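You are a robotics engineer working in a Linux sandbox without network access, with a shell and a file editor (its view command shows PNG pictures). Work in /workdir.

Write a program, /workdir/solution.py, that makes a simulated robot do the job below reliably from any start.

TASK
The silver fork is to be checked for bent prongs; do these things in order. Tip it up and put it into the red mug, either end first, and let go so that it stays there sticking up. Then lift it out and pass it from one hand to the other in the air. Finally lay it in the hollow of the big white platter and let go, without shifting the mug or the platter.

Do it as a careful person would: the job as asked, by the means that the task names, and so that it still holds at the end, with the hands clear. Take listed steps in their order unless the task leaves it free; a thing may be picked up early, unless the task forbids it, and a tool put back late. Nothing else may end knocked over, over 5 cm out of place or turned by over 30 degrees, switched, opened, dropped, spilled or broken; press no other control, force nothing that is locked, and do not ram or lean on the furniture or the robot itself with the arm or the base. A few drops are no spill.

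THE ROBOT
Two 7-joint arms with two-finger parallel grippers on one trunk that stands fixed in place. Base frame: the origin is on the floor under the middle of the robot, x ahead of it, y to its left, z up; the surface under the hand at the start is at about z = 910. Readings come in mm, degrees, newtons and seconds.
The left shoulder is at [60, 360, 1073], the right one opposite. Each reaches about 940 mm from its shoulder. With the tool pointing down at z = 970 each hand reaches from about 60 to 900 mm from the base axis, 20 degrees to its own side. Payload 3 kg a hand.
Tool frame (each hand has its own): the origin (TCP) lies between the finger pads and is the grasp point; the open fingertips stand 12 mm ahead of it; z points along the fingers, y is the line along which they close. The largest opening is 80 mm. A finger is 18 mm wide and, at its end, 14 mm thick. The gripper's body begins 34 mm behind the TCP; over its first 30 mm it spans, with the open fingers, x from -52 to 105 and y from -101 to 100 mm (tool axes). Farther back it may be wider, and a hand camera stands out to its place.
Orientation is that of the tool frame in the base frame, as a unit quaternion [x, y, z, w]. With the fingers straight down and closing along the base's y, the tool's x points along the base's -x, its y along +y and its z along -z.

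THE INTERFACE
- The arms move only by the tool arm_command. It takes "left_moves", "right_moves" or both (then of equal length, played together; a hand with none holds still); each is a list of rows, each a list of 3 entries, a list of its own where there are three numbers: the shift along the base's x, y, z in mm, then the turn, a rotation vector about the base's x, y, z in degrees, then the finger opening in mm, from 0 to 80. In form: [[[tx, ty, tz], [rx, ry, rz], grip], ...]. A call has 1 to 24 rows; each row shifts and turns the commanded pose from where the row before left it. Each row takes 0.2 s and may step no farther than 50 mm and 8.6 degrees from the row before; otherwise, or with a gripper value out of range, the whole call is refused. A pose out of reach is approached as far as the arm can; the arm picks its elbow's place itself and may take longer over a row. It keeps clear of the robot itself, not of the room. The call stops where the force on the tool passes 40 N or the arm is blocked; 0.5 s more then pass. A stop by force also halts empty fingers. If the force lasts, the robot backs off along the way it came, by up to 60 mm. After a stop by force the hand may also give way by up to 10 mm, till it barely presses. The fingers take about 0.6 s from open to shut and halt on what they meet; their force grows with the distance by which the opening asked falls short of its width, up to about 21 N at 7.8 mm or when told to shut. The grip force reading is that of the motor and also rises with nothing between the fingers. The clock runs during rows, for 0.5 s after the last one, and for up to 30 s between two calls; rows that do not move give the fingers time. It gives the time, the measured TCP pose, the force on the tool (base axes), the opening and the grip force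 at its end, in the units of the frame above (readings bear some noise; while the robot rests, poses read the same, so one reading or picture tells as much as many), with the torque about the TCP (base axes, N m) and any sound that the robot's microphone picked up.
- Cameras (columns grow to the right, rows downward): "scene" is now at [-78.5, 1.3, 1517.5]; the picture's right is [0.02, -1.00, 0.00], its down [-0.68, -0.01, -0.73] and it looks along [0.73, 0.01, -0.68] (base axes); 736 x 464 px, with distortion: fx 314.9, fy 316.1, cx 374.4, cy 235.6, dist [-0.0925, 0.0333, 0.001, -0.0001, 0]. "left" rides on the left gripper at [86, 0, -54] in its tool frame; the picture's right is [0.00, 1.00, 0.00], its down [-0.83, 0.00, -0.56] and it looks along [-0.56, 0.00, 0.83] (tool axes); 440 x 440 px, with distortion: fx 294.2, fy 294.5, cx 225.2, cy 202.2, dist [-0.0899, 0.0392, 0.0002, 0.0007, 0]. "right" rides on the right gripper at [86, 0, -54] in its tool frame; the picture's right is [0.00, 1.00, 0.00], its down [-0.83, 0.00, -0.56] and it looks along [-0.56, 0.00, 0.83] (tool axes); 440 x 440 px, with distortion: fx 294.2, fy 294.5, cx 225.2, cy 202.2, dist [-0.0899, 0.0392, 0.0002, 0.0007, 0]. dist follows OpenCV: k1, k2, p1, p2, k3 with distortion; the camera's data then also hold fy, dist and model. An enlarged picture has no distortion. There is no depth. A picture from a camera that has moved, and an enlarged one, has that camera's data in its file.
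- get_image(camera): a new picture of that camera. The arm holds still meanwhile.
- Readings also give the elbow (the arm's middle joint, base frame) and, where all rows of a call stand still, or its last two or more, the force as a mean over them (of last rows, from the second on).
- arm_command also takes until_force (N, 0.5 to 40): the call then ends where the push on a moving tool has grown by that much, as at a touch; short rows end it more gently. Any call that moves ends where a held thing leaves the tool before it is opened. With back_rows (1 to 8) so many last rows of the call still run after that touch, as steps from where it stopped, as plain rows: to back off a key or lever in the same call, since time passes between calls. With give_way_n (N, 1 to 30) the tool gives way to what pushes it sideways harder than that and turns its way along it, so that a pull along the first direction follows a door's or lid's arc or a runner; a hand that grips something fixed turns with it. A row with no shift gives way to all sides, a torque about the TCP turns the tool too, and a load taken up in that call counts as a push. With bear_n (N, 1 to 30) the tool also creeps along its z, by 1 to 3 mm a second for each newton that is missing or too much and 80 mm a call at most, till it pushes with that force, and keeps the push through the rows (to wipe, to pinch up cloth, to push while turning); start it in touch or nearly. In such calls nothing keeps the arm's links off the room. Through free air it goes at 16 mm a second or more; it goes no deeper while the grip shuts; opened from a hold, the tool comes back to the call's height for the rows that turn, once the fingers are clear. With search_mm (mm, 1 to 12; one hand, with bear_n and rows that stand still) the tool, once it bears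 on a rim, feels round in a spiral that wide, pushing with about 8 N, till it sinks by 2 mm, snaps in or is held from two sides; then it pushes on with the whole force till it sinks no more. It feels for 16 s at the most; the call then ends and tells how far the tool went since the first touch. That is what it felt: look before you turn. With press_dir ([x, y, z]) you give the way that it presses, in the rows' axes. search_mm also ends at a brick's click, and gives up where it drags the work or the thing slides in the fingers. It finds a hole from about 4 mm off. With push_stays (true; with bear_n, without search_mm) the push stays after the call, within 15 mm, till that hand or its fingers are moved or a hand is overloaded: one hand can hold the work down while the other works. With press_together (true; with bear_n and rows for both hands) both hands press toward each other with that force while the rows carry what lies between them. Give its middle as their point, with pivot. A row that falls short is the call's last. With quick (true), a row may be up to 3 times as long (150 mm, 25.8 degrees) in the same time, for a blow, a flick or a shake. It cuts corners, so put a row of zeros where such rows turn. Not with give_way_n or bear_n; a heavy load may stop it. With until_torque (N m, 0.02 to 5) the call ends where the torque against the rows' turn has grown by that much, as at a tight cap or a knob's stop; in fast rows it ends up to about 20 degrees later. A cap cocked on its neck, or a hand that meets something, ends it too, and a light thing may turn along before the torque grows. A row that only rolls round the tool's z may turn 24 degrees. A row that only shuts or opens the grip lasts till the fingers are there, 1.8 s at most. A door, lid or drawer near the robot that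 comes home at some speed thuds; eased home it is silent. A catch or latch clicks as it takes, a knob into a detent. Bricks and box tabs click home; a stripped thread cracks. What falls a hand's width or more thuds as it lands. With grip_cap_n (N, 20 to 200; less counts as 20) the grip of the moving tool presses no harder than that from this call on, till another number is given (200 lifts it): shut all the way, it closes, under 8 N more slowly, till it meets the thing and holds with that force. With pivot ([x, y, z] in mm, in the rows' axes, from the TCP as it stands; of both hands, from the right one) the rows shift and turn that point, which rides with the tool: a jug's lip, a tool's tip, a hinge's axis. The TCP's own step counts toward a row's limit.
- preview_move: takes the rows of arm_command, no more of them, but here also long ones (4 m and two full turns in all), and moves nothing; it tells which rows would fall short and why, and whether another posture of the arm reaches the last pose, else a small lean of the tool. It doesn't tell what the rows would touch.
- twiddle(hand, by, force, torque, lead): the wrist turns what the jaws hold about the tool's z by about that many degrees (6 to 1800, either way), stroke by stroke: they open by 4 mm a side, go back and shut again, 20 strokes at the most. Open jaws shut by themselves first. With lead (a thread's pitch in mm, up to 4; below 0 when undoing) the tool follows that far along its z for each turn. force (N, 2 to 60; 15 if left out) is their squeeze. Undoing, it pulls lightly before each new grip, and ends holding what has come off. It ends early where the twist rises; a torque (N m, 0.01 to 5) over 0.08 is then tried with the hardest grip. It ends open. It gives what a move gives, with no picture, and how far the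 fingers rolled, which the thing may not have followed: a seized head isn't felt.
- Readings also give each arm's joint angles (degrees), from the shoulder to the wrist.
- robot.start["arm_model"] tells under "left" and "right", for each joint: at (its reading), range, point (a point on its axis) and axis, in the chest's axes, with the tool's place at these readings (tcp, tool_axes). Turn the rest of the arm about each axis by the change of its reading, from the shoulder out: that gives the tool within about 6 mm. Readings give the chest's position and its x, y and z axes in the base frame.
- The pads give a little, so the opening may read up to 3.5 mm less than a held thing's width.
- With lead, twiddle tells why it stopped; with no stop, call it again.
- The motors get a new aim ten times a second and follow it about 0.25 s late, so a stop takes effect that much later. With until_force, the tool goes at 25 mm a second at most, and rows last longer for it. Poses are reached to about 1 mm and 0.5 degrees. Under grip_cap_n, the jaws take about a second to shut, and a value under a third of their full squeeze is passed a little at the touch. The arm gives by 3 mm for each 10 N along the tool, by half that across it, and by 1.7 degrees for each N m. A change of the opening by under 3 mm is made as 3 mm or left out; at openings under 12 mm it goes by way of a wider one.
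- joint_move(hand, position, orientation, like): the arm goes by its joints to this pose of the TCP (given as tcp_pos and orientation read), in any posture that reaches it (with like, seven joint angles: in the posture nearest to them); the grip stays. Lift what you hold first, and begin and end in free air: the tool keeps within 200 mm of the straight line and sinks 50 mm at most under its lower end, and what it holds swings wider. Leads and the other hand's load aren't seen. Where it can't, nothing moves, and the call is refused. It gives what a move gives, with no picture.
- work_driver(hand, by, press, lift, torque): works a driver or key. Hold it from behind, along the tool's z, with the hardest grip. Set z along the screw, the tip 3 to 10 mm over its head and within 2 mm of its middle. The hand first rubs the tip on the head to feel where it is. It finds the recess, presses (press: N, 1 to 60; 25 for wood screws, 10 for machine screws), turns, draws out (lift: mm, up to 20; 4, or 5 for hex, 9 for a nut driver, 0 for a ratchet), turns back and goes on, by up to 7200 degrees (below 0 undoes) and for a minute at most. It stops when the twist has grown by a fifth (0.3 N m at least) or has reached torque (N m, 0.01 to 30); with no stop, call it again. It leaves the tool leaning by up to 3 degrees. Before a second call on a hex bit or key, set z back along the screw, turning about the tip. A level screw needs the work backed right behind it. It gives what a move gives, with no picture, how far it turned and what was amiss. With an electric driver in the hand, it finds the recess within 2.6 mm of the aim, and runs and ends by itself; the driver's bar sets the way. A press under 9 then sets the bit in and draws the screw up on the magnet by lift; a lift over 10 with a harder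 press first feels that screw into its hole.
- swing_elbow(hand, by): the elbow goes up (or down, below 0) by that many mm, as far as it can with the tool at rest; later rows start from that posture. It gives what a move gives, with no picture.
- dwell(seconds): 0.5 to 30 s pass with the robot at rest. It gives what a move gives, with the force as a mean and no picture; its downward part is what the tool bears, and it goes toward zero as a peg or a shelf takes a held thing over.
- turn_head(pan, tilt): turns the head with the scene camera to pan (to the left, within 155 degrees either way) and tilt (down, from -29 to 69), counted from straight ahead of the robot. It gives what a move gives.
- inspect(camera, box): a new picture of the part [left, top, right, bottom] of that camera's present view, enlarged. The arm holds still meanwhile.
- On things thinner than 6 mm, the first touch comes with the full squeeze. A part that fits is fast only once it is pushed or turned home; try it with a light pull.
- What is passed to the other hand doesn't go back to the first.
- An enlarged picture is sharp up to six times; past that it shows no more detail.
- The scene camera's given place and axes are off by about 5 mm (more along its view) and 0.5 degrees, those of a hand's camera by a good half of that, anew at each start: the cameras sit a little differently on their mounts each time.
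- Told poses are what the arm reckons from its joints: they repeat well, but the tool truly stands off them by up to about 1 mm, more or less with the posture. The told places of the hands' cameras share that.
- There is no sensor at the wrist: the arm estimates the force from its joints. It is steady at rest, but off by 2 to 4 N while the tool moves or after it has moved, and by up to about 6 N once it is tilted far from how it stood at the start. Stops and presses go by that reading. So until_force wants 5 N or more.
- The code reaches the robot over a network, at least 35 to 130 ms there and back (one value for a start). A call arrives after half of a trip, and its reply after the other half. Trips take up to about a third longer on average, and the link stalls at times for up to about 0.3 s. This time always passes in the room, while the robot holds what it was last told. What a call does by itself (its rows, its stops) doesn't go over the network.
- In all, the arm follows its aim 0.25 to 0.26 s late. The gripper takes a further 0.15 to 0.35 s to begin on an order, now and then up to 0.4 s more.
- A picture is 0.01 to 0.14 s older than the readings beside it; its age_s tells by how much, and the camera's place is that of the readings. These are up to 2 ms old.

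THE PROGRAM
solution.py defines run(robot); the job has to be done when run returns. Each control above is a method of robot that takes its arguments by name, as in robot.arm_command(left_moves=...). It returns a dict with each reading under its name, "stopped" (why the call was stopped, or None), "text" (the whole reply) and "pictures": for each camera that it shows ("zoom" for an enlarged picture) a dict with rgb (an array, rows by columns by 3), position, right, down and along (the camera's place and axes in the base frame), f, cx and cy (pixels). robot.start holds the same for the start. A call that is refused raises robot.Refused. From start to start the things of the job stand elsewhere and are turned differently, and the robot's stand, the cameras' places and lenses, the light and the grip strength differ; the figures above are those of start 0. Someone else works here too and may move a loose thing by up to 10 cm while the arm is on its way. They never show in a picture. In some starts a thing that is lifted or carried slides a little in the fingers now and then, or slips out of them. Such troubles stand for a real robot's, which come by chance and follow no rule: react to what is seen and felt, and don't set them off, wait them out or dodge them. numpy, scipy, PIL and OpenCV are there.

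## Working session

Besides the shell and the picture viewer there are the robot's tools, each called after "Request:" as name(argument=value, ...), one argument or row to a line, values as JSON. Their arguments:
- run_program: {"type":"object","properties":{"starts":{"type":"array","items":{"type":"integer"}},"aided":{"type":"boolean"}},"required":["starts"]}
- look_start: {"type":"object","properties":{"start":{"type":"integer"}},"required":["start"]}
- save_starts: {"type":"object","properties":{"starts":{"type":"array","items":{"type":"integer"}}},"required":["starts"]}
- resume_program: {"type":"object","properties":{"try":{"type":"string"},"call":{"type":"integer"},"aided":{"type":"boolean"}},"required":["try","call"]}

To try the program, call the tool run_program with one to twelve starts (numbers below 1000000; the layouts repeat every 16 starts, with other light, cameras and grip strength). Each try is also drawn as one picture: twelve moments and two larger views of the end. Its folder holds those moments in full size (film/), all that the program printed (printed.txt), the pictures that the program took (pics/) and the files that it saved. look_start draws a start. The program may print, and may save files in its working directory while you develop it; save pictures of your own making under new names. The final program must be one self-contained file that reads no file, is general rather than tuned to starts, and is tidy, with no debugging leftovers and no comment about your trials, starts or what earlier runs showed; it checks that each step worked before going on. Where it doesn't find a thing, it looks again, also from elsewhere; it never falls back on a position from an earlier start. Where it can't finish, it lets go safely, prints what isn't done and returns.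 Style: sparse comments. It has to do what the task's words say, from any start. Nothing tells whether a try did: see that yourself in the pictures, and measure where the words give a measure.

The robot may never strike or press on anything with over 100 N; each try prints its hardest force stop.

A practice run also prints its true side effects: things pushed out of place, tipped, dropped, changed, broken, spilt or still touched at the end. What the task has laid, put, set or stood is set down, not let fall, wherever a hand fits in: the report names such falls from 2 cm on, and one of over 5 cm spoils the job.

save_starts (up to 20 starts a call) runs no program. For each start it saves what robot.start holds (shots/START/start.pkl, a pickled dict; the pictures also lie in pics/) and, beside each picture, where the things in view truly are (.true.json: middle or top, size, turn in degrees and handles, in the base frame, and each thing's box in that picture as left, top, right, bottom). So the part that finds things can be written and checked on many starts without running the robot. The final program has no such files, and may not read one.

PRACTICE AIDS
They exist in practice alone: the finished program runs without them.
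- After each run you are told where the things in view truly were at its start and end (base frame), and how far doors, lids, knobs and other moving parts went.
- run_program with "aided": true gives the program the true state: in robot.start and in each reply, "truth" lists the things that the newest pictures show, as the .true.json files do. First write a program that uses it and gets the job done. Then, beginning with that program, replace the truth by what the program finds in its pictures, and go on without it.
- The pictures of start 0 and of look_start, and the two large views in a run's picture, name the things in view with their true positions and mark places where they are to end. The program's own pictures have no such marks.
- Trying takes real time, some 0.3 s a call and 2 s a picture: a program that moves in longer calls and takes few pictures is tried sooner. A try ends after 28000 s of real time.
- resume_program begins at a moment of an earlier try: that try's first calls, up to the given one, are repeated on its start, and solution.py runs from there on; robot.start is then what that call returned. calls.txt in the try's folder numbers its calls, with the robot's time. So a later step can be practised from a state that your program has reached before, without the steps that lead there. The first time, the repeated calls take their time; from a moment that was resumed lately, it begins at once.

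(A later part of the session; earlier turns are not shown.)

```bash
cd /workdir && ls && cat build.sh && cat src/a_base.py src/b_arm.py
```

```text
__pycache__
build.sh
dev.py
fake.py
pics
runs
shots
solution.py
src
start0
summ.sh
tmp
tools.py
#!/bin/bash
cd /workdir/src
case $1 in
 aided) cat a_base.py b_arm.py c_view.py d_aided.py e_job.py z_debug.py $2;;
 debug) cat a_base.py b_arm.py c_view.py d_eyes.py e_job.py z_debug.py $2;;
 final) cat a_base.py b_arm.py c_view.py d_eyes.py e_job.py | grep -v '#DBG';;
esac > ../solution.py
python3 -m py_compile ../solution.py
"""Stand the fork in the red mug, pass it from hand to hand, and lay it in the white platter.

Lengths are in mm, angles in degrees, and poses are 4 x 4 matrices in the base frame.
"""
from collections import namedtuple
from itertools import product

import cv2
import numpy as np
from numpy.linalg import inv, norm
from scipy.spatial.transform import Rotation

COUNTER = 910.0
X, Y, Z = np.eye(3)

MUG_RADIUS, MUG_INNER, MUG_HEIGHT, MUG_FLOOR = 39.0, 35.5, 95.0, 7.0
MUG_HANDLE = np.array([[45, 0, 78], [57, 0, 80], [68, 0, 70], [72, 0, 54], [68, 0, 38],
                       [58, 0, 25], [46, 0, 18]], float)
PLATTER_AXES, PLATTER_HEIGHT, PLATTER_FLOOR = np.array([180.0, 123.0]), 28.0, 7.0
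PLATTER_HOLLOW = 0.63
BOTTLE_RADIUS, BOTTLE_HEIGHT = 45.0, 230.0

# The fork's frame: x toward the prongs, z out of its face, the origin under its middle.
# Columns: place along x, height of the spine, half width.
FORK_PROFILE = np.array([
    [-97.5, 3.5, 1.5], [-96, 3.3, 3.6], [-92, 3.0, 5.2], [-78, 2.5, 5.1], [-60, 4.5, 4.7],
    [-40, 7.2, 4.2], [-20, 9.7, 3.3], [0, 11.6, 2.5], [10, 12.2, 2.4], [16, 12.0, 3.0],
    [22, 11.0, 5.3], [30, 8.5, 9.0], [40, 5.0, 11.5], [47, 3.0, 12.0], [60, 1.7, 11.8],
    [70, 4.0, 11.7], [80, 9.5, 11.6], [90, 16.0, 11.5], [97.5, 21.0, 11.4]])

OPEN, SHUT, EMPTY_WIDTH = 32.0, 0.0, 2.0


class Setback(Exception):
    """A step did not work; the job goes on from what is then seen."""


class NoPlan(Setback):
    """No reachable and clear way to do a step."""


# ---------------------------------------------------------------- geometry

def unit(v):
    return v / np.maximum(norm(v, axis=-1, keepdims=True), 1e-9)


def shift(v):
    pose = np.eye(4)
    pose[:3, 3] = v
    return pose


def turn(v):
    pose = np.eye(4)
    pose[:3, :3] = Rotation.from_rotvec(v, degrees=True).as_matrix()
    return pose


def upright(x, y, yaw, height=0.0):
    return shift([x, y, COUNTER + height]) @ turn(Z * yaw)


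def apply(pose, points):
    moved = np.atleast_2d(points) @ pose[..., :3, :3].swapaxes(-1, -2) + pose[..., None, :3, 3]
    return moved[..., 0, :] if np.ndim(points) == 1 else moved


def difference(start, goal):
    """Shift and rotation vector, in base axes, that lead from one pose to another."""
    rotation = Rotation.from_matrix(goal[..., :3, :3] @ start[..., :3, :3].swapaxes(-1, -2))
    return goal[..., :3, 3] - start[..., :3, 3], rotation.as_rotvec(degrees=True)


def heading(v):
    return np.degrees(np.arctan2(v[1], v[0]))


def spine(s):
    s = np.asarray(s, float)
    return np.stack([s, 0 * s, np.interp(s, FORK_PROFILE[:, 0], FORK_PROFILE[:, 1])], -1)


def half_width(s):
    return np.interp(s, FORK_PROFILE[:, 0], FORK_PROFILE[:, 2])


def balls(xs, ys, zs, radius):
    return np.array([[*centre, radius] for centre in product(xs, ys, zs)], float)


def carry(pose, spheres):
    centres = apply(pose, spheres[:, :3])
    return np.concatenate([centres, np.broadcast_to(spheres[:, 3:], centres[..., :1].shape)], -1)


def gap_between(some, others):
    apart = norm(some[..., :, None, :3] - others[..., None, :, :3], axis=-1)
    return (apart - some[..., :, None, 3] - others[..., None, :, 3]).min((-1, -2))


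def finger_balls(opening):
    tips, knuckles = opening / 2 + 7, opening / 2 + 14
    return np.vstack([balls([-3, 3], [-tips, tips], [5, -5], 7.5),
                      balls([0], [-knuckles, knuckles], [-17, -28], 12)])


STATIONS = np.linspace(-97.5, 97.5, 27)
FORK_BALLS = np.column_stack([spine(STATIONS), half_width(STATIONS)])
HAND_BALLS = np.vstack([
    balls([-10, 10], np.linspace(-90, 90, 11), [-44], 11.5),
    balls([0], np.linspace(-84, 84, 8), [-62, -86], 22),
    balls([-40], [-8, 8], [-58, -72], 14),
    balls([93], [0], [-66], 21), balls([65], [0], [-80], 10), balls([45], [0], [-90], 12),
    balls([0], [-65, 65], [-118], 24), balls([0], [0], [-130, -165, -205, -250], 49)])


def fork_moved(before, after):
    return norm(apply(before, FORK_BALLS[:, :3]) - apply(after, FORK_BALLS[:, :3]), axis=1).max()


class World:
    """Where the things were last seen, and how near a body comes to them."""

    def __init__(self):
        self.mug = self.platter = self.bottle = self.fork = None
        self.spots = np.zeros((0, 3))

    def platter_radius(self, points):
        return norm(apply(inv(self.platter), points)[..., :2] / PLATTER_AXES, axis=-1)

    def surface(self, points):
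        if self.platter is None:
            return np.full(points.shape[:-1], COUNTER)
        return COUNTER + np.interp(self.platter_radius(points), [PLATTER_HOLLOW, 1, 1.001],
                                   [PLATTER_FLOOR, PLATTER_HEIGHT, 0])

    def thing_gap(self, spheres):
        points, radii = spheres[..., :3], spheres[..., 3]
        gaps = [np.full(radii.shape[:-1], 500.0)]
        for pose, radius, height in ((self.mug, MUG_RADIUS, MUG_HEIGHT),
                                     (self.bottle, BOTTLE_RADIUS, BOTTLE_HEIGHT)):
            if pose is not None:
                aside = norm(points[..., :2] - pose[:2, 3], axis=-1) - radius
                above = points[..., 2] - pose[2, 3] - height
                gaps.append((np.hypot(aside.clip(0), above.clip(0)) - radii).min(-1))
        if self.mug is not None:
            gaps.append(gap_between(spheres, carry(self.mug, np.insert(MUG_HANDLE, 3, 8, 1))))
        if self.platter is not None:
            aside = (self.platter_radius(points) - 1) * PLATTER_AXES[1]
            above = points[..., 2] - COUNTER - PLATTER_HEIGHT
            gaps.append((np.hypot(aside, above) - radii).min(-1))
        return np.min(gaps, 0)

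    def gap(self, spheres):
        above = spheres[..., 2] - spheres[..., 3] - self.surface(spheres[..., :3])
        return np.minimum(above.min(-1), self.thing_gap(spheres))

    def fork_in_mug(self):
        low, high = sorted(apply(self.fork, spine([-97.5, 97.5])), key=lambda end: end[2])
        return (norm(low[:2] - self.mug[:2, 3]) < MUG_RADIUS + 5 and low[2] < COUNTER + 35
                and high[2] > COUNTER + MUG_HEIGHT + 30)

    def fork_in_hollow(self):
        points = apply(self.fork, spine([0, -97.5, 97.5]))
        radii = self.platter_radius(points)
        return radii[0] < 0.4 and radii.max() < 0.95 and points[:, 2].max() < COUNTER + 50


# ---------------------------------------------------------------- arms

Plan = namedtuple("Plan", "index poses posture cost")


class Chain:
    """An arm's kinematics, for many postures at once."""

    ELBOW_STRETCHED = 38.0

    def __init__(self, model, chest):
        self.home = np.array(model["at"], float)
        self.low, self.high = np.array(model["range"], float).T
        self.low[3] = self.ELBOW_STRETCHED
        self.points = apply(chest, np.array(model["point"], float))
        self.axes = unit(np.array(model["axis"], float)) @ chest[:3, :3].T
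        tool = shift(model["tcp"])
        tool[:3, :3] = np.transpose(model["tool_axes"])
        self.tool = chest @ tool

    def may_reach(self, goals):
        """A quick test: can the wrist, circling the tool's axis, come near enough to the shoulder?"""
        shoulder, elbow, wrist = self.points[[1, 3, 4]]
        reach = norm(elbow - shoulder) + norm(wrist - elbow)
        wrist, shoulder = apply(inv(self.tool), wrist), apply(inv(goals), shoulder)
        aside = norm(shoulder[..., :2], axis=-1) - norm(wrist[:2])
        return np.hypot(aside, shoulder[..., 2] - wrist[2]) < reach - 5

    def forward(self, postures):
        pose = np.tile(np.eye(4), (len(postures), 1, 1))
        points, axes = [], []
        for point, axis, angle in zip(self.points, self.axes, (postures - self.home).T):
            points.append(apply(pose, point))
            axes.append(pose[:, :3, :3] @ axis)
            joint = np.tile(np.eye(4), (len(postures), 1, 1))
            joint[:, :3, :3] = Rotation.from_rotvec(np.outer(angle, axis), degrees=True).as_matrix()
            joint[:, :3, 3] = point - joint[:, :3, :3] @ point
            pose = pose @ joint
        return pose @ self.tool, np.stack(points, 1), np.stack(axes, 1)

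    def strain(self, postures):
        """Cost of nearness to the joint limits and of a twisted arm, and its slope."""
        under, over = np.exp((self.low - postures) / 12), np.exp((postures - self.high) / 12)
        twist = np.array([0, 0, 1, 0, 0.3, 0, 0]) * postures / 150 ** 2
        return (under + over + twist * postures).sum(-1), (over - under) / 12 + 2 * twist

    def solve(self, goals, postures, steps=40):
        """Postures for the goals, and their strain (infinite where a goal isn't reached)."""
        lever = 250.0
        for step in range(steps):
            tool, points, axes = self.forward(postures)
            offset, rotation = difference(tool, goals)
            error = np.hstack([np.degrees(offset / lever), rotation])
            sweep = np.cross(axes, tool[:, None, :3, 3] - points) / lever
            columns = np.concatenate([sweep, axes], -1)
            ease = (-150 * self.strain(postures)[1]).clip(-5, 5) * (step < steps - 5)
            rest = error - np.einsum("nj,njk->nk", ease, columns)
            damped = columns.swapaxes(1, 2) @ columns + 1e-3 * np.eye(6)
            change = ease + (columns @ np.linalg.solve(damped, rest[..., None]))[..., 0]
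            change /= np.maximum(np.abs(change).max(1, keepdims=True) / 20, 1)
            postures = (postures + change).clip(self.low + 5, self.high - 5)
        reached = (norm(offset, axis=1) < 1) & (norm(rotation, axis=1) < 0.5)
        return postures, np.where(reached, self.strain(postures)[0], np.inf)

    def body(self, postures):
        """Spheres that cover the hand, the wrist and the forearm."""
        tool, points, axes = self.forward(postures)
        elbow, wrist = points[:, 3], points[:, 4]
        back = axes[:, 4] * np.sign(((elbow - wrist) * axes[:, 4]).sum(-1, keepdims=True))
        forearm = np.tile(np.eye(4), (len(postures), 1, 1))
        forearm[:, :3] = np.stack([back, axes[:, 5], np.cross(back, axes[:, 5]), wrist], -1)
        links = np.vstack([balls([0, 60, 120, 180], [-65, 0, 65], [0], 56),
                           balls([240, 300, 360], [0], [0], 70)])
        return np.concatenate([carry(tool, HAND_BALLS), carry(forearm, links)], 1)


class Link:
    """The robot's controls, and its latest readings."""

    def __init__(self, robot):
        self.robot = robot
        self.readings = dict(robot.start)

    def call(self, control, **arguments):
        try:
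            reply = getattr(self.robot, control)(**arguments)
        except self.robot.Refused as refusal:
            raise Setback(f"{control} was refused: {refusal}") from refusal
        self.readings.update(reply)
        return reply


class Hand:
    def __init__(self, link, world, name):
        self.link, self.world, self.name = link, world, name
        chest = shift(link.readings["chest position"])
        chest[:3, :3] = np.transpose(link.readings["chest axes"])
        self.chain = Chain(link.readings["arm_model"][name], chest)
        self.shoulder = self.chain.points[1]
        self.side = np.sign(self.shoulder[1])
        self.opening = float(np.clip(round(self.width), 0, 80))
        self.other = None
        self.held = None  # the fork's pose in the tool frame

    @property
    def pose(self):
        pose = shift(self.link.readings[f"{self.name}_tcp_pos"])
        pose[:3, :3] = Rotation.from_quat(self.link.readings[f"{self.name}_orientation"]).as_matrix()
        return pose

    @property
    def posture(self):
        return np.array(self.link.readings[f"{self.name}_joint angles"], float)

    @property
    def width(self):
        return self.link.readings[f"{self.name}_width"]

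    def body(self):
        return np.vstack([self.chain.body(self.posture[None])[0],
                          carry(self.pose, finger_balls(self.width))])

    def weigh(self, paths, clear=6.0):
        """For each path of tool poses, its cost and the best posture to begin it in."""
        paths = np.asarray(paths)
        costs, firsts = np.full(len(paths), np.inf), np.zeros((len(paths), 7))
        poses = np.concatenate([paths, (paths[:, 1:] + paths[:, :-1]) / 2], 1)
        hand = carry(poses, HAND_BALLS)
        fingers = self.world.thing_gap(carry(poses, finger_balls(OPEN))).min(1)
        things = np.minimum(self.world.thing_gap(hand).min(1), fingers + 5)
        usable = np.flatnonzero((np.minimum(self.world.gap(hand).min(1), things) > clear)
                                & self.chain.may_reach(paths).all(1))
        if not len(usable):
            return costs, firsts
        rolls = np.linspace(self.chain.low[6] + 45, self.chain.high[6] - 45, 3)
        for seed in [self.posture] + [[15, 15, 0, 105, 0, 60, roll] for roll in rolls]:
            first, strain = self.chain.solve(paths[usable, 0], np.tile(seed, (len(usable), 1)))
            postures = first
            for goals in paths[usable].swapaxes(0, 1):
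                postures, further = self.chain.solve(goals, postures, steps=10)
                links = self.chain.body(postures)[:, len(HAND_BALLS):]
                strain = np.where(self.world.gap(links) > 10, np.maximum(strain, further), np.inf)
            cost = (strain + np.abs(first - self.posture).max(1) / 1500
                    + 2 * np.exp(-things[usable] / 10))
            better = cost < costs[usable]
            costs[usable[better]], firsts[usable[better]] = cost[better], first[better]
        return costs, firsts

    def choose(self, paths, dislikes, purpose):
        costs, firsts = self.weigh(paths)
        costs = costs + dislikes
        best = int(np.argmin(costs))
        if not np.isfinite(costs[best]):
            raise NoPlan(f"the {self.name} hand has no way to {purpose}")
        return Plan(best, list(paths[best]), firsts[best], costs[best])

    def check(self, reply, goal=None):
        if self.held is not None and self.width < EMPTY_WIDTH:
            self.held = None
            raise Setback(f"the fork slipped out of the {self.name} hand")
        if goal is not None:
            offset, rotation = difference(self.pose, goal)
            if norm(offset) > 5 or norm(rotation) > 3:
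                raise Setback(f"the {self.name} hand fell short: {reply['stopped']}")

    def rows(self, goals, step):
        rows = []
        for start, goal in zip([self.pose, *goals], goals):
            offset, rotation = difference(start, goal)
            count = int(max(norm(offset) / step, norm(rotation) / 6)) + 1
            rows += [[(offset / count).tolist(), (rotation / count).tolist(), self.opening]] * count
        return rows

    def play(self, rows, **options):
        for first in range(0, len(rows), 24):
            moves = {f"{self.name}_moves": rows[first:first + 24]}
            reply = self.link.call("arm_command", **moves, **options)
            self.check(reply)
            if reply["stopped"]:
                break
        return reply

    def pause(self, count):
        return [[[0, 0, 0], [0, 0, 0], self.opening]] * count

    def glide(self, *goals, step=20.0):
        """Straight moves through the goals."""
        self.check(self.play(self.rows(goals, step) + self.pause(1)), goals[-1])

    def touch_down(self, depth):
        rows = self.rows([shift(-Z * depth) @ self.pose], 1.5)
        return self.play(rows, until_force=6)["stopped"] is not None

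    def grip(self, opening):
        self.opening = opening
        self.play(self.pause(4))

    def travel(self, goal, posture):
        """A move by the joints through free air, over whatever stands in the way."""
        load = finger_balls(self.opening)
        if self.held is not None:
            load = np.vstack([load, carry(self.held, FORK_BALLS)])
        others = self.other.body()
        if self.other.held is not None:
            others = np.vstack([others, carry(self.other.pose @ self.other.held, FORK_BALLS)])
        elif self.world.fork is not None:
            others = np.vstack([others, carry(self.world.fork, FORK_BALLS)])
        best, best_gap = None, -np.inf
        for route in self.routes(goal, posture):
            postures = np.vstack([np.linspace(a, b, 16) for a, b in zip(route, route[1:])])
            tools = self.chain.forward(postures)[0]
            body = np.concatenate([self.chain.body(postures), carry(tools, load)], 1)
            gaps = np.minimum(self.world.gap(body), gap_between(body, others))
            spare = gaps.min() - min(35, gaps[0] - 3, gaps[-1] - 3)
            if spare >= 0 or gaps.min() > max(best_gap, 10):
                best, best_gap = route, gaps.min()
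            if spare >= 0:
                break
        if best is None:
            raise NoPlan(f"the {self.name} arm has no clear route")
        stops = np.vstack([np.linspace(a, b, int(np.abs(b - a).max() / 75) + 2)[1:]
                           for a, b in zip(best, best[1:])])
        for stop, pose in zip(stops, [*self.chain.forward(stops)[0][:-1], goal]):
            reply = self.link.call(
                "joint_move", hand=self.name, position=pose[:3, 3].tolist(), like=stop.tolist(),
                orientation=Rotation.from_matrix(pose[:3, :3]).as_quat().tolist())
            self.check(reply, pose)

    def routes(self, goal, posture):
        def raised(pose, seed, rise):
            inward = unit((self.shoulder - pose[:3, 3]) * (X + Y))
            goals = np.array([shift((Z + inward * k) * rise) @ pose for k in (0, 0.5, 1)])
            postures, strain = self.chain.solve(goals, np.tile(seed, (3, 1)))
            return list(postures[np.isfinite(strain)][:1]) if rise else []

        for leave, arrive in sorted(product((0, 60, 130, 200), repeat=2), key=sum):
            yield [self.posture, *raised(self.pose, self.posture, leave),
                   *raised(goal, posture, arrive), posture]

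    def go(self, goal):
        offset, rotation = difference(self.pose, goal)
        if norm(offset) > 3 or norm(rotation) > 2:
            self.travel(goal, self.choose([[goal]], 0, "get there").posture)


# ---------------------------------------------------------------- ways to hold and set the fork

def grasp(s, slant, flip, depth):
    """Tool pose in the fork's frame, closing across the handle at s.

    At slant 0 the fingers point at the prongs, at 90 onto the face. The spine passes
    depth ahead of the TCP, and flip (0 or 180) picks the camera's side.
    """
    outward = Z * np.sign(np.sin(np.radians(slant)))
    return shift(spine(s) + outward * depth) @ turn(Y * (90 + slant)) @ turn(Z * flip)


def grasps(places, slants, depth):
    """Those of the grasps that keep the hand's body off the fork, by their parameters."""
    every = {option: grasp(*option, depth) for option in product(places, slants, (0, 180))}
    return {option: tool for option, tool in every.items()
            if gap_between(carry(tool, HAND_BALLS), FORK_BALLS) > 4}


def grasp_gaps(tool, others):
    """How far a hand on the fork stays from a second one that comes in to each of other grasps."""
    body = np.vstack([HAND_BALLS, finger_balls(10), finger_balls(OPEN)])
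    return np.min([gap_between(carry(others @ shift(-Z * back), body), carry(tool, body))
                   for back in (0, 30)], 0)


def fingertip_drop(tool):
    """How far the lowest corner of the fingers lies under the TCP."""
    return 12 * abs(tool[2, 2]) + 9 * abs(tool[2, 0])


def lying_grasp(world, fork, s, slant, flip):
    point = apply(fork, spine(s))
    tool = turn(Z * heading(fork[:, 0])) @ turn(Y * (90 + slant)) @ turn(Z * flip)
    lowest = max(point[2] - 9, world.surface(point) + 1)
    tool[:3, 3] = [point[0], point[1], lowest + fingertip_drop(tool)]
    return tool


def leaning_fork(mug, bearing, roll, foot):
    """The fork with its prongs on the mug's floor, foot off the axis, and its neck at the rim."""
    leans = np.arange(0.0, 50.0)
    poses = np.array([shift([-foot, 0, MUG_FLOOR + 4]) @ turn(Y * (90 + lean)) @ turn(X * roll)
                      @ shift(-spine(97.5)) for lean in leans])
    lines = apply(poses, spine(STATIONS[::-1]))
    at_rim = np.array([np.interp(MUG_HEIGHT, line[:, 2], line[:, 0]) for line in lines])
    return shift(mug[:3, 3]) @ turn(Z * bearing) @ poses[np.abs(at_rim - MUG_INNER + 5).argmin()]


def way_out_of_mug(mug, fork):
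    """Shifts that bring a standing fork's lower end to the middle of the mouth, then above it."""
    down = -np.sign(fork[2, 0])
    end = apply(fork, spine([97.5 * down, 58 * down]))
    middle = (mug[:3, 3] - end.mean(0)) * (X + Y) + Z * (COUNTER + MUG_HEIGHT - end[0, 2])
    return shift(middle - Z * 35), shift(middle + Z * 35)


def backed_off(tool, fork, distance):
    """The tool drawn off the fork's handle, back along its fingers and away from the prongs."""
    return shift(-distance * unit(tool[:3, 2] + 0.6 * fork[:3, 0])) @ tool


def watch_pose(eye, target):
    """The tool pose that puts its camera at eye, looking at target."""
    sight = unit(np.subtract(target, eye))
    dip = np.degrees(np.arcsin(-sight[2]))
    return (shift(eye) @ turn(Z * heading(sight)) @ turn(Y * (90 + dip + 34))
            @ shift([-86, 0, 54]))
```

```bash
cd /workdir && cat src/c_view.py src/d_aided.py src/e_job.py src/z_debug.py
```

```text
# ---------------------------------------------------------------- pictures

class View:
    """A camera's place and lens, with its picture."""

    def __init__(self, picture):
        self.rgb = picture["rgb"]
        self.pose = shift(picture["position"])
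        self.pose[:3, :3] = np.column_stack([picture[axis] for axis in ("right", "down", "along")])
        self.focal = np.array([picture["f"], picture.get("fy", picture["f"])])
        self.centre = np.array([picture["cx"], picture["cy"]])
        self.distortion = picture.get("dist")
        self.size = np.array(self.rgb.shape[1::-1])
        self.blockers = np.zeros((0, 4))
        self.camera = None

    @property
    def eye(self):
        return self.pose[:3, 3]

    def project(self, points):
        local = (points - self.eye) @ self.pose[:3, :3]
        flat = local[..., :2] / np.maximum(local[..., 2:], 1e-3)
        if self.distortion is not None:
            k1, k2, p1, p2, k3 = self.distortion
            x, y = np.moveaxis(flat.clip(-3, 3), -1, 0)
            r = x * x + y * y
            scale = 1 + r * (k1 + r * (k2 + r * k3))
            flat = np.stack([x * scale + 2 * p1 * x * y + p2 * (r + 2 * x * x),
                             y * scale + 2 * p2 * x * y + p1 * (r + 2 * y * y)], -1)
        return flat * self.focal + self.centre

    def frames(self, points):
        pixels = self.project(points)
        return ((pixels > 1) & (pixels < self.size - 2)).all(-1)

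    def sees(self, points):
        rays, centres = points - self.eye, self.blockers[:, :3] - self.eye
        along = unit(rays) @ centres.T
        hidden = (((centres ** 2).sum(1) - along ** 2 < self.blockers[:, 3] ** 2)
                  & (along > self.blockers[:, 3]) & (along < norm(rays, axis=-1, keepdims=True)))
        return self.frames(points) & ~hidden.any(-1)


class Eyes:
    def __init__(self, link, world, hands):
        self.link, self.world, self.hands = link, world, {h.name: h for h in hands}
        self.lenses = {name: View(p) for name, p in link.readings["pictures"].items()}
        self.mounts = {n: inv(h.pose) @ self.lenses[n].pose for n, h in self.hands.items()}

    def picture(self, name):
        self.lenses[name] = View(self.link.call("get_image", camera=name)["pictures"][name])

    def close_ups(self, points):
        for name, lens in self.lenses.items():
            if name in self.hands:
                lens.pose = self.hands[name].pose @ self.mounts[name]
            lens.blockers = np.vstack([h.body() for h in self.hands.values()])
            seen = lens.sees(points)
            print('   sees', name, seen.mean().round(2))
            if seen.mean() > 0.2:
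                around = points[seen][:, None] + np.vstack([np.eye(3), -np.eye(3)]) * 30
                pixels = lens.project(around.reshape(-1, 3)).clip(0, lens.size)
                self.link.call("inspect", camera=name, box=[int(v) for v in (*pixels.min(0), *pixels.max(0))])

    def update(self):
        w = self.world
        w.mug, w.platter, w.bottle, fork = true_poses(TRUTH)
        return fork

    def calibrate(self, hand):
        pass

    def survey(self, glance):
        tag('survey')
        self.link.call("turn_head", pan=0, tilt=36)
        for name in self.lenses: self.picture(name)
        for ys in ((-480, 100), (-150, 430)):
            pixels = self.lenses['scene'].project(balls([450, 1150], ys, [COUNTER, COUNTER + 100], 0)[:, :3]).clip(0, self.lenses['scene'].size)
            self.link.call("inspect", camera='scene', box=[int(v) for v in (*pixels.min(0), *pixels.max(0))])
        fork = self.update()
        if all(h.held is None for h in self.hands.values()): self.world.fork = fork
        self.world.spots = balls(range(660, 800, 40), range(-250, 200, 50), [COUNTER], 0)[:, :3]

    def track_fork(self):
        holder = [h for h in self.hands.values() if h.held is not None]
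        pose = holder[0].pose @ holder[0].held if holder else self.world.fork
        tag('fork', prior=pose, holder=holder[0].name if holder else None)
        pts = apply(pose, FORK_BALLS[:, :3])
        if not holder and self.world.fork_in_mug(): pts = pts[pts[:, 2] > COUNTER + 80]
        self.close_ups(pts)
        fork = self.update()
        print('   fork moved', fork_moved(pose, fork).round(1), 'in fork frame', (inv(pose) @ fork)[:3, 3].round(1), difference(np.eye(4), inv(pose) @ fork)[1].round(1))
        if holder:
            if fork_moved(pose, fork) > 3: holder[0].held = inv(holder[0].pose) @ fork
        else: self.world.fork = fork

    def track_mug(self):
        tag('mug', prior=self.world.mug)
        self.close_ups(apply(shift(self.world.mug[:3, 3]), balls([-40, 0, 40], [-40, 0, 40], [0, 45, 95], 0)[:, :3]))
        self.update()

    def track_platter(self):
        tag('platter', prior=self.world.platter)
        a = np.linspace(0, 6.28, 30)
        self.close_ups(apply(self.world.platter, np.column_stack([180 * np.cos(a), 123 * np.sin(a), 28 + 0 * a])))
        self.update()


# ---------------------------------------------------------------- the job

LIFT_GRASPS = grasps((-74, -62, -48, -34), (-110, -90, -65, -42, -20, 0, 20, 42, 60, 80, 100), 2)
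TAKE_GRASPS = grasps((-72, -56, -40, -24, -8), (52, 62, 76, 90, 104, 116, 128), 4)


class Job:
    def __init__(self, robot):
        self.link, self.world = Link(robot), World()
        self.hands = [Hand(self.link, self.world, name) for name in ("left", "right")]
        self.hands[0].other, self.hands[1].other = self.hands[::-1]
        self.eyes = Eyes(self.link, self.world, self.hands)
        self.stood = False
        self.taker = None  # the hand that the fork has been passed to
        self.done = False
        self.known_costs = {}

    @property
    def holder(self):
        return next((hand for hand in self.hands if hand.held is not None), None)

    @property
    def giver(self):
        return max(self.hands, key=lambda hand: norm(hand.shoulder - self.world.platter[:3, 3]))

    def park(self, hand, glance=0):
        eye, target = WATCH_POSTS[glance]
        mirror = np.array([1, hand.side, 1])
        hand.go(watch_pose(eye * mirror + Z * COUNTER, target * mirror + Z * COUNTER))

    def survey(self):
        for glance in range(len(WATCH_POSTS)):
            for hand in self.hands:
                self.park(hand, glance)
                if hand.held is None and hand.opening < 80:
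                    hand.grip(80)
                self.eyes.calibrate(hand)
            self.eyes.survey(glance)
            return

    def approach(self, hand, path, options, look, purpose, stops=1):
        """Picks the best option and follows the first poses of its path, looking again at each."""
        plan = hand.choose([path(*option) for option in options], list(options.values()), purpose)
        option = list(options)[plan.index]
        print('PLAN', hand.name, purpose, option, round(plan.cost, 2), plan.posture.round())  #DBG
        hand.travel(plan.poses[0], plan.posture)
        poses = plan.poses
        for stop in range(stops):
            if stop:
                hand.glide(poses[stop])
            look()
            poses = path(*option)
            offset, rotation = difference(plan.poses[-1], poses[-1])
            if norm(offset) > 20 or norm(rotation) > 15:
                hand.glide(plan.poses[0])
                raise Changed(f"things moved while the {hand.name} hand went to {purpose}")
        return poses

    def close_on_fork(self, hand, fork, retreat):
        hand.grip(SHUT)
        if not EMPTY_WIDTH < hand.width < 16:
            hand.grip(OPEN)
            hand.glide(retreat)
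            raise Setback(f"the {hand.name} hand missed the fork")
        hand.held = inv(hand.pose) @ fork
        self.world.fork = None

    def let_go(self, hand):
        self.world.fork, hand.held = hand.pose @ hand.held, None
        hand.grip(OPEN)

    def pick_up(self, hand):
        def path(*option):
            tool = lying_grasp(self.world, self.world.fork, *option)
            return [shift(Z * height) @ tool for height in (110, 35, 0)]

        def look():
            self.eyes.track_fork()

        options = {(s, slant, flip): abs(s + 42) / 40 + (slant - 55) / 35
                   for s, slant, flip in product((-55, -42, -20), (55, 65, 75, 90, 110), (0, 180))}
        hand.grip(OPEN)
        above, _, down = self.approach(hand, path, options, look, "pick up the fork", stops=2)
        hand.glide(shift(Z * 4) @ down, step=10)
        if hand.touch_down(7):
            hand.glide(shift(Z) @ hand.pose)
        self.close_on_fork(hand, self.world.fork, above)
        hand.glide(above)
        self.eyes.track_fork()

    def take_costs(self, taker):
        """For each grasp of the receiving hand, the cost of laying the fork in the platter from it."""
        key = taker.name, *(self.world.platter[:2, 3] // 15)
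        if key not in self.known_costs:
            lays = self.platter_options()
            paths = [self.laying_path(fork, inv(tool)) for fork in
                     (self.in_platter(*lay) for lay in lays) for tool in TAKE_GRASPS.values()]
            costs = taker.weigh(paths)[0].reshape(len(lays), -1).T + list(lays.values())
            self.known_costs[key] = (costs.min(1).clip(0, 6)
                                     + [abs(s + 30) / 100 for s, _, _ in TAKE_GRASPS])
        return self.known_costs[key]

    def pass_costs(self, giver, tool):
        """The same, given the grasp of the hand that holds the fork."""
        gaps = grasp_gaps(tool, np.array(list(TAKE_GRASPS.values())))
        return np.where(gaps > 9, self.take_costs(giver.other) + 3 * np.exp(-gaps / 10), np.inf)

    def lift_options(self):
        return {option: min(self.pass_costs(self.giver, tool).min(), 8) + abs(option[0] + 55) / 100
                for option, tool in LIFT_GRASPS.items()}

    def lift_path(self, fork, *option):
        tool = fork @ LIFT_GRASPS[option]
        return [shift(-tool[:3, 2] * 85) @ tool, shift(-tool[:3, 2] * 40) @ tool, tool,
                *(move @ tool for move in way_out_of_mug(self.world.mug, fork))]

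    def stand_in_mug(self, hand):
        def path(*option):
            fork = leaning_fork(self.world.mug, *option)
            mouth, above = way_out_of_mug(self.world.mug, fork)
            tool = fork @ inv(hand.held)
            return [above @ tool, mouth @ tool, tool, backed_off(tool, fork, 70)]

        def look():
            self.eyes.track_fork()
            self.eyes.track_mug()

        stands = list(product(range(0, 360, 15), (0, 180), (24, 12, 0)))
        lifts = dict(sorted(self.lift_options().items(), key=lambda item: item[1])[:30])
        paths = [self.lift_path(fork, *lift) for fork in
                 (leaning_fork(self.world.mug, *stand) for stand in stands[::3]) for lift in lifts]
        costs = self.giver.weigh(paths)[0].reshape(-1, len(lifts)) + list(lifts.values())
        options = {stand: (24 - stand[2]) / 40 + cost
                   for stand, cost in zip(stands, costs.min(1).clip(0, 10).repeat(3))}
        above, mouth, down, away = self.approach(hand, path, options, look, "stand the fork in the mug")
        hand.glide(above, mouth)
        hand.glide(down, step=8)
        self.let_go(hand)
        hand.glide(away, step=10)
        self.link.call("dwell", seconds=3)
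        self.eyes.track_fork()

    def lift_out(self, hand):
        def path(*option):
            return self.lift_path(self.world.fork, *option)

        hand.grip(OPEN)
        back, _, at, mouth, above = self.approach(hand, path, self.lift_options(), self.eyes.track_fork,
                                                  "lift the fork out", stops=2)
        hand.glide(at, step=10)
        self.close_on_fork(hand, self.world.fork, back)
        hand.glide(mouth, above, step=10)
        self.eyes.track_fork()

    def laying_path(self, fork, held):
        return [shift(Z * height) @ fork @ inv(held) for height in (80, 0)]

    def platter_options(self):
        return {(along, yaw + half): abs(along) / 40 + abs(yaw) / 90
                for along, yaw, half in product((0, -18, 18, -36, 36), (0, -20, 20, -45, 45, 90), (0, 180))}

    def in_platter(self, along, yaw):
        return self.world.platter @ shift([along, 0, PLATTER_FLOOR]) @ turn(Z * yaw)

    def meeting(self, giver):
        """Where the giver holds the fork out, and which grasp the other hand takes it by."""
        taker, give = giver.other, inv(giver.held)
        spots = self.world.spots
        spot_costs = (norm(spots[:, :2] - [600, -20 * taker.side], axis=1) / 400
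                      + 2 * np.exp(-norm(spots[:, :2] - self.world.mug[:2, 3], axis=1) / 80))
        pass_costs = self.pass_costs(giver, give)
        forks, takes, costs = [], [], []
        for index in np.argsort(pass_costs)[:4]:
            take = list(TAKE_GRASPS.values())[index]
            toward = unit(give[:3, 2] - take[:3, 2])
            level = turn(Y * np.degrees(np.arctan2(toward[2], toward[0])))
            for spot, yaw, dip, roll in product(np.argsort(spot_costs)[:10:3], (70, 90, 110),
                                                (-20, 0, 20), (-30, 0, 30, 150, 180, 210)):
                fork = (shift(spots[spot]) @ turn(Z * yaw * taker.side) @ turn(Y * dip)
                        @ turn(X * roll) @ level)
                forks.append(shift(Z * (110 + 90 * abs(fork[2, 0]))) @ fork)
                takes.append(take)
                costs.append(pass_costs[index] + spot_costs[spot] + 0.2 * abs(fork[2, 1]))
        forks, takes = np.array(forks), np.array(takes)
        costs += taker.weigh(np.stack([forks @ takes @ shift(-Z * 80), forks @ takes], 1))[0]
        plan = giver.choose((forks @ give)[:, None], costs, "hold the fork out")
        print('PASS', forks[plan.index][:3, 3].round(), forks[plan.index][:3, 0].round(2), [k for k, v in TAKE_GRASPS.items() if (v == takes[plan.index]).all()], plan.cost.round(2), plan.posture.round(), grasp_gaps(give, takes[plan.index]))  #DBG
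        return plan, takes[plan.index]

    def hand_over(self, hand):
        def path():
            tool = hand.pose @ hand.held @ take
            return [tool @ shift(-Z * back) for back in (80, 35, 0)]

        taker = hand.other
        plan, take = self.meeting(hand)
        hand.travel(plan.poses[0], plan.posture)
        taker.grip(OPEN)
        back, _, at = self.approach(taker, path, {(): 0}, self.eyes.track_fork, "take the fork", stops=2)
        taker.glide(at, step=10)
        fork = hand.pose @ hand.held
        self.close_on_fork(taker, fork, back)
        hand.held = None
        hand.grip(OPEN)
        hand.glide(backed_off(hand.pose, fork, 100))
        taker.play(taker.pause(3))
        self.taker = taker
        self.eyes.track_fork()
        self.park(hand)

    def lay(self, hand, path, options, look, purpose):
        above, down = self.approach(hand, path, options, look, purpose)
        hand.glide(above, shift(Z * 15) @ down)
        hand.touch_down(22)
        self.let_go(hand)
        hand.glide(above)
        self.eyes.track_fork()

    def lay_in_platter(self, hand):
        def path(*option):
            return self.laying_path(self.in_platter(*option), hand.held)

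        def look():
            self.eyes.track_fork()
            self.eyes.track_platter()

        self.lay(hand, path, self.platter_options(), look, "lay the fork in the platter")

    def step(self):
        hand = self.holder
        if hand is None:
            if self.world.fork is None:
                self.survey()
            hand = self.taker or self.giver
            if self.world.fork_in_mug():
                self.stood = True
                self.lift_out(hand)
            elif self.taker and self.world.fork_in_hollow():
                self.park(hand)
                self.done = True
            else:
                self.pick_up(hand)
        elif not self.stood:
            self.stand_in_mug(hand)
        elif not self.taker:
            self.hand_over(hand)
        else:
            self.lay_in_platter(hand)


class Changed(Setback):
    pass


WATCH_POSTS = np.array([[[430, 370, 330], [760, -40, 0]]], float)


def run(robot):
    job = Job(robot)
    for _ in range(14):
        try:
            job.step()
        except Setback as setback:
            print(setback)
            if not isinstance(setback, Changed):
                job.world.fork = None
        if job.done:
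            return
    print("not done")


# ================================================================ development harness
import pickle as _pickle, time as _time, traceback as _tb
from scipy.optimize import least_squares as _lsq
np.set_printoptions(suppress=True, linewidth=200)
TRUTH, LOG, TAG = {}, [], {}
def tag(name, **k):
    n = TAG.get('n', 0) + 1
    TAG.clear(); TAG.update(name=name, n=n, **k)
def true_fork(f):
    c = np.array(f['centre']); h = np.array(f['handles'][0])
    pts = np.vstack([spine(STATIONS) + s * Y * (half_width(STATIONS)[:, None] - 1.4) for s in (-1, 1)]) - Z * 11
    def res(e):
        R = Rotation.from_euler('ZYX', e, degrees=True).as_matrix(); z = pts @ R[2] + c[2]
        return np.r_[(R @ [-27.4, 0, -3.6] + c - h), (np.degrees(np.arccos(np.clip(R[2, 2], -1, 1))) - f['tilt']) * 1.5,
                     (e[0] - f['yaw']) * 1.5, z.min() - 1.4 - f['foot_top_z'][0], z.max() + 1.4 - f['foot_top_z'][1], np.sin(np.radians(e[2])) * 3]
    p = np.degrees(np.arcsin(np.clip((h - c)[2] / 27.6, -1, 1)))
    best = min((_lsq(res, [f['yaw'], p, r]) for r in (1, 179, 70, -70, 120, -120)), key=lambda s: s.cost)
    M = shift(c); M[:3, :3] = Rotation.from_euler('ZYX', best.x, degrees=True).as_matrix()
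    return M @ shift(-Z * 11)
def true_poses(T):
    m, p, b = T.get('mug'), T.get('serving platter'), T.get('dish soap')
    return (m and upright(*m['centre'][:2], m['yaw']) @ shift(-X * 18.7), p and upright(*p['centre'][:2], p['yaw']),
            b and upright(*b['centre'][:2], 0), T.get('fork') and true_fork(T['fork']))
class _Spy:
    def __init__(s, r):
        s.r, s.start, s.Refused, s.n, s.state = r, r.start, r.Refused, 0, {}
        s.note(r.start, 'start')
    def note(s, r, name):
        s.state.update({k: v for k, v in r.items() if k not in ('pictures', 'text', 'truth')})
        fresh = []
        for t in r.get('truth') or []:
            if 'top' in t and t['name'] == 'mug':
                a = np.radians(t['yaw']); t = dict(t, centre=np.round(np.add(t['top'], [18.7 * np.cos(a), 18.7 * np.sin(a), 40]), 1).tolist())
            if 'centre' in t and t['name'] not in fresh:
                o = TRUTH.get(t['name']); fresh.append(t['name'])
                if o and t['name'] != 'fork' and norm(np.subtract(o['centre'], t['centre'])) > 1.5:
                    print('   !! MOVED', t['name'], o['centre'], t['centre'], o.get('yaw'), t.get('yaw'), 'call', s.n, name)
                TRUTH[t['name']] = t
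        for k, p in (r.get('pictures') or {}).items():
            q = dict(p); q['rgb'] = cv2.imencode('.png', p['rgb'])[1]
            LOG.append(dict(call=s.n, cam=s.cam if k == 'zoom' else k, zoom=k == 'zoom', pic=q, tag=dict(TAG), state=dict(s.state), truth=dict(TRUTH), fresh=fresh))
    def __getattr__(s, name):
        def f(**k):
            s.n += 1; s.cam = k.get('camera')
            try: r = getattr(s.r, name)(**k)
            except s.Refused as e: print('  ', s.n, name, 'REFUSED', e); raise
            s.note(r, name)
            if name in ('arm_command', 'joint_move'):
                h = k.get('hand') or ('left' if 'left_moves' in k else 'right'); t = TRUTH.get('fork', {})
                extra = [l for l in r['text'].split('\n') if 'sound' in l or 'heard' in l]
                print('  ', s.n, name[:5], h, 't', r['time'], r[h + '_tcp_pos'], np.round(r[h + '_joint angles']).astype(int).tolist(), 'F', r[h + '_ft_force'], 'w', r[h + '_width'],
                      '| fork', t.get('centre'), t.get('yaw'), t.get('tilt'), (r['stopped'] or '')[:110], *extra)
            return r
        return f
_run = run
def run(robot):
    t = _time.process_time()
    try: _run(_Spy(robot))
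    except Exception: print(_tb.format_exc())
    finally:
        _pickle.dump(LOG, open('log.pkl', 'wb')); print('cpu', round(_time.process_time() - t), 'pics', len(LOG)); print('.\n' * 0 + '_' * 1200)
```

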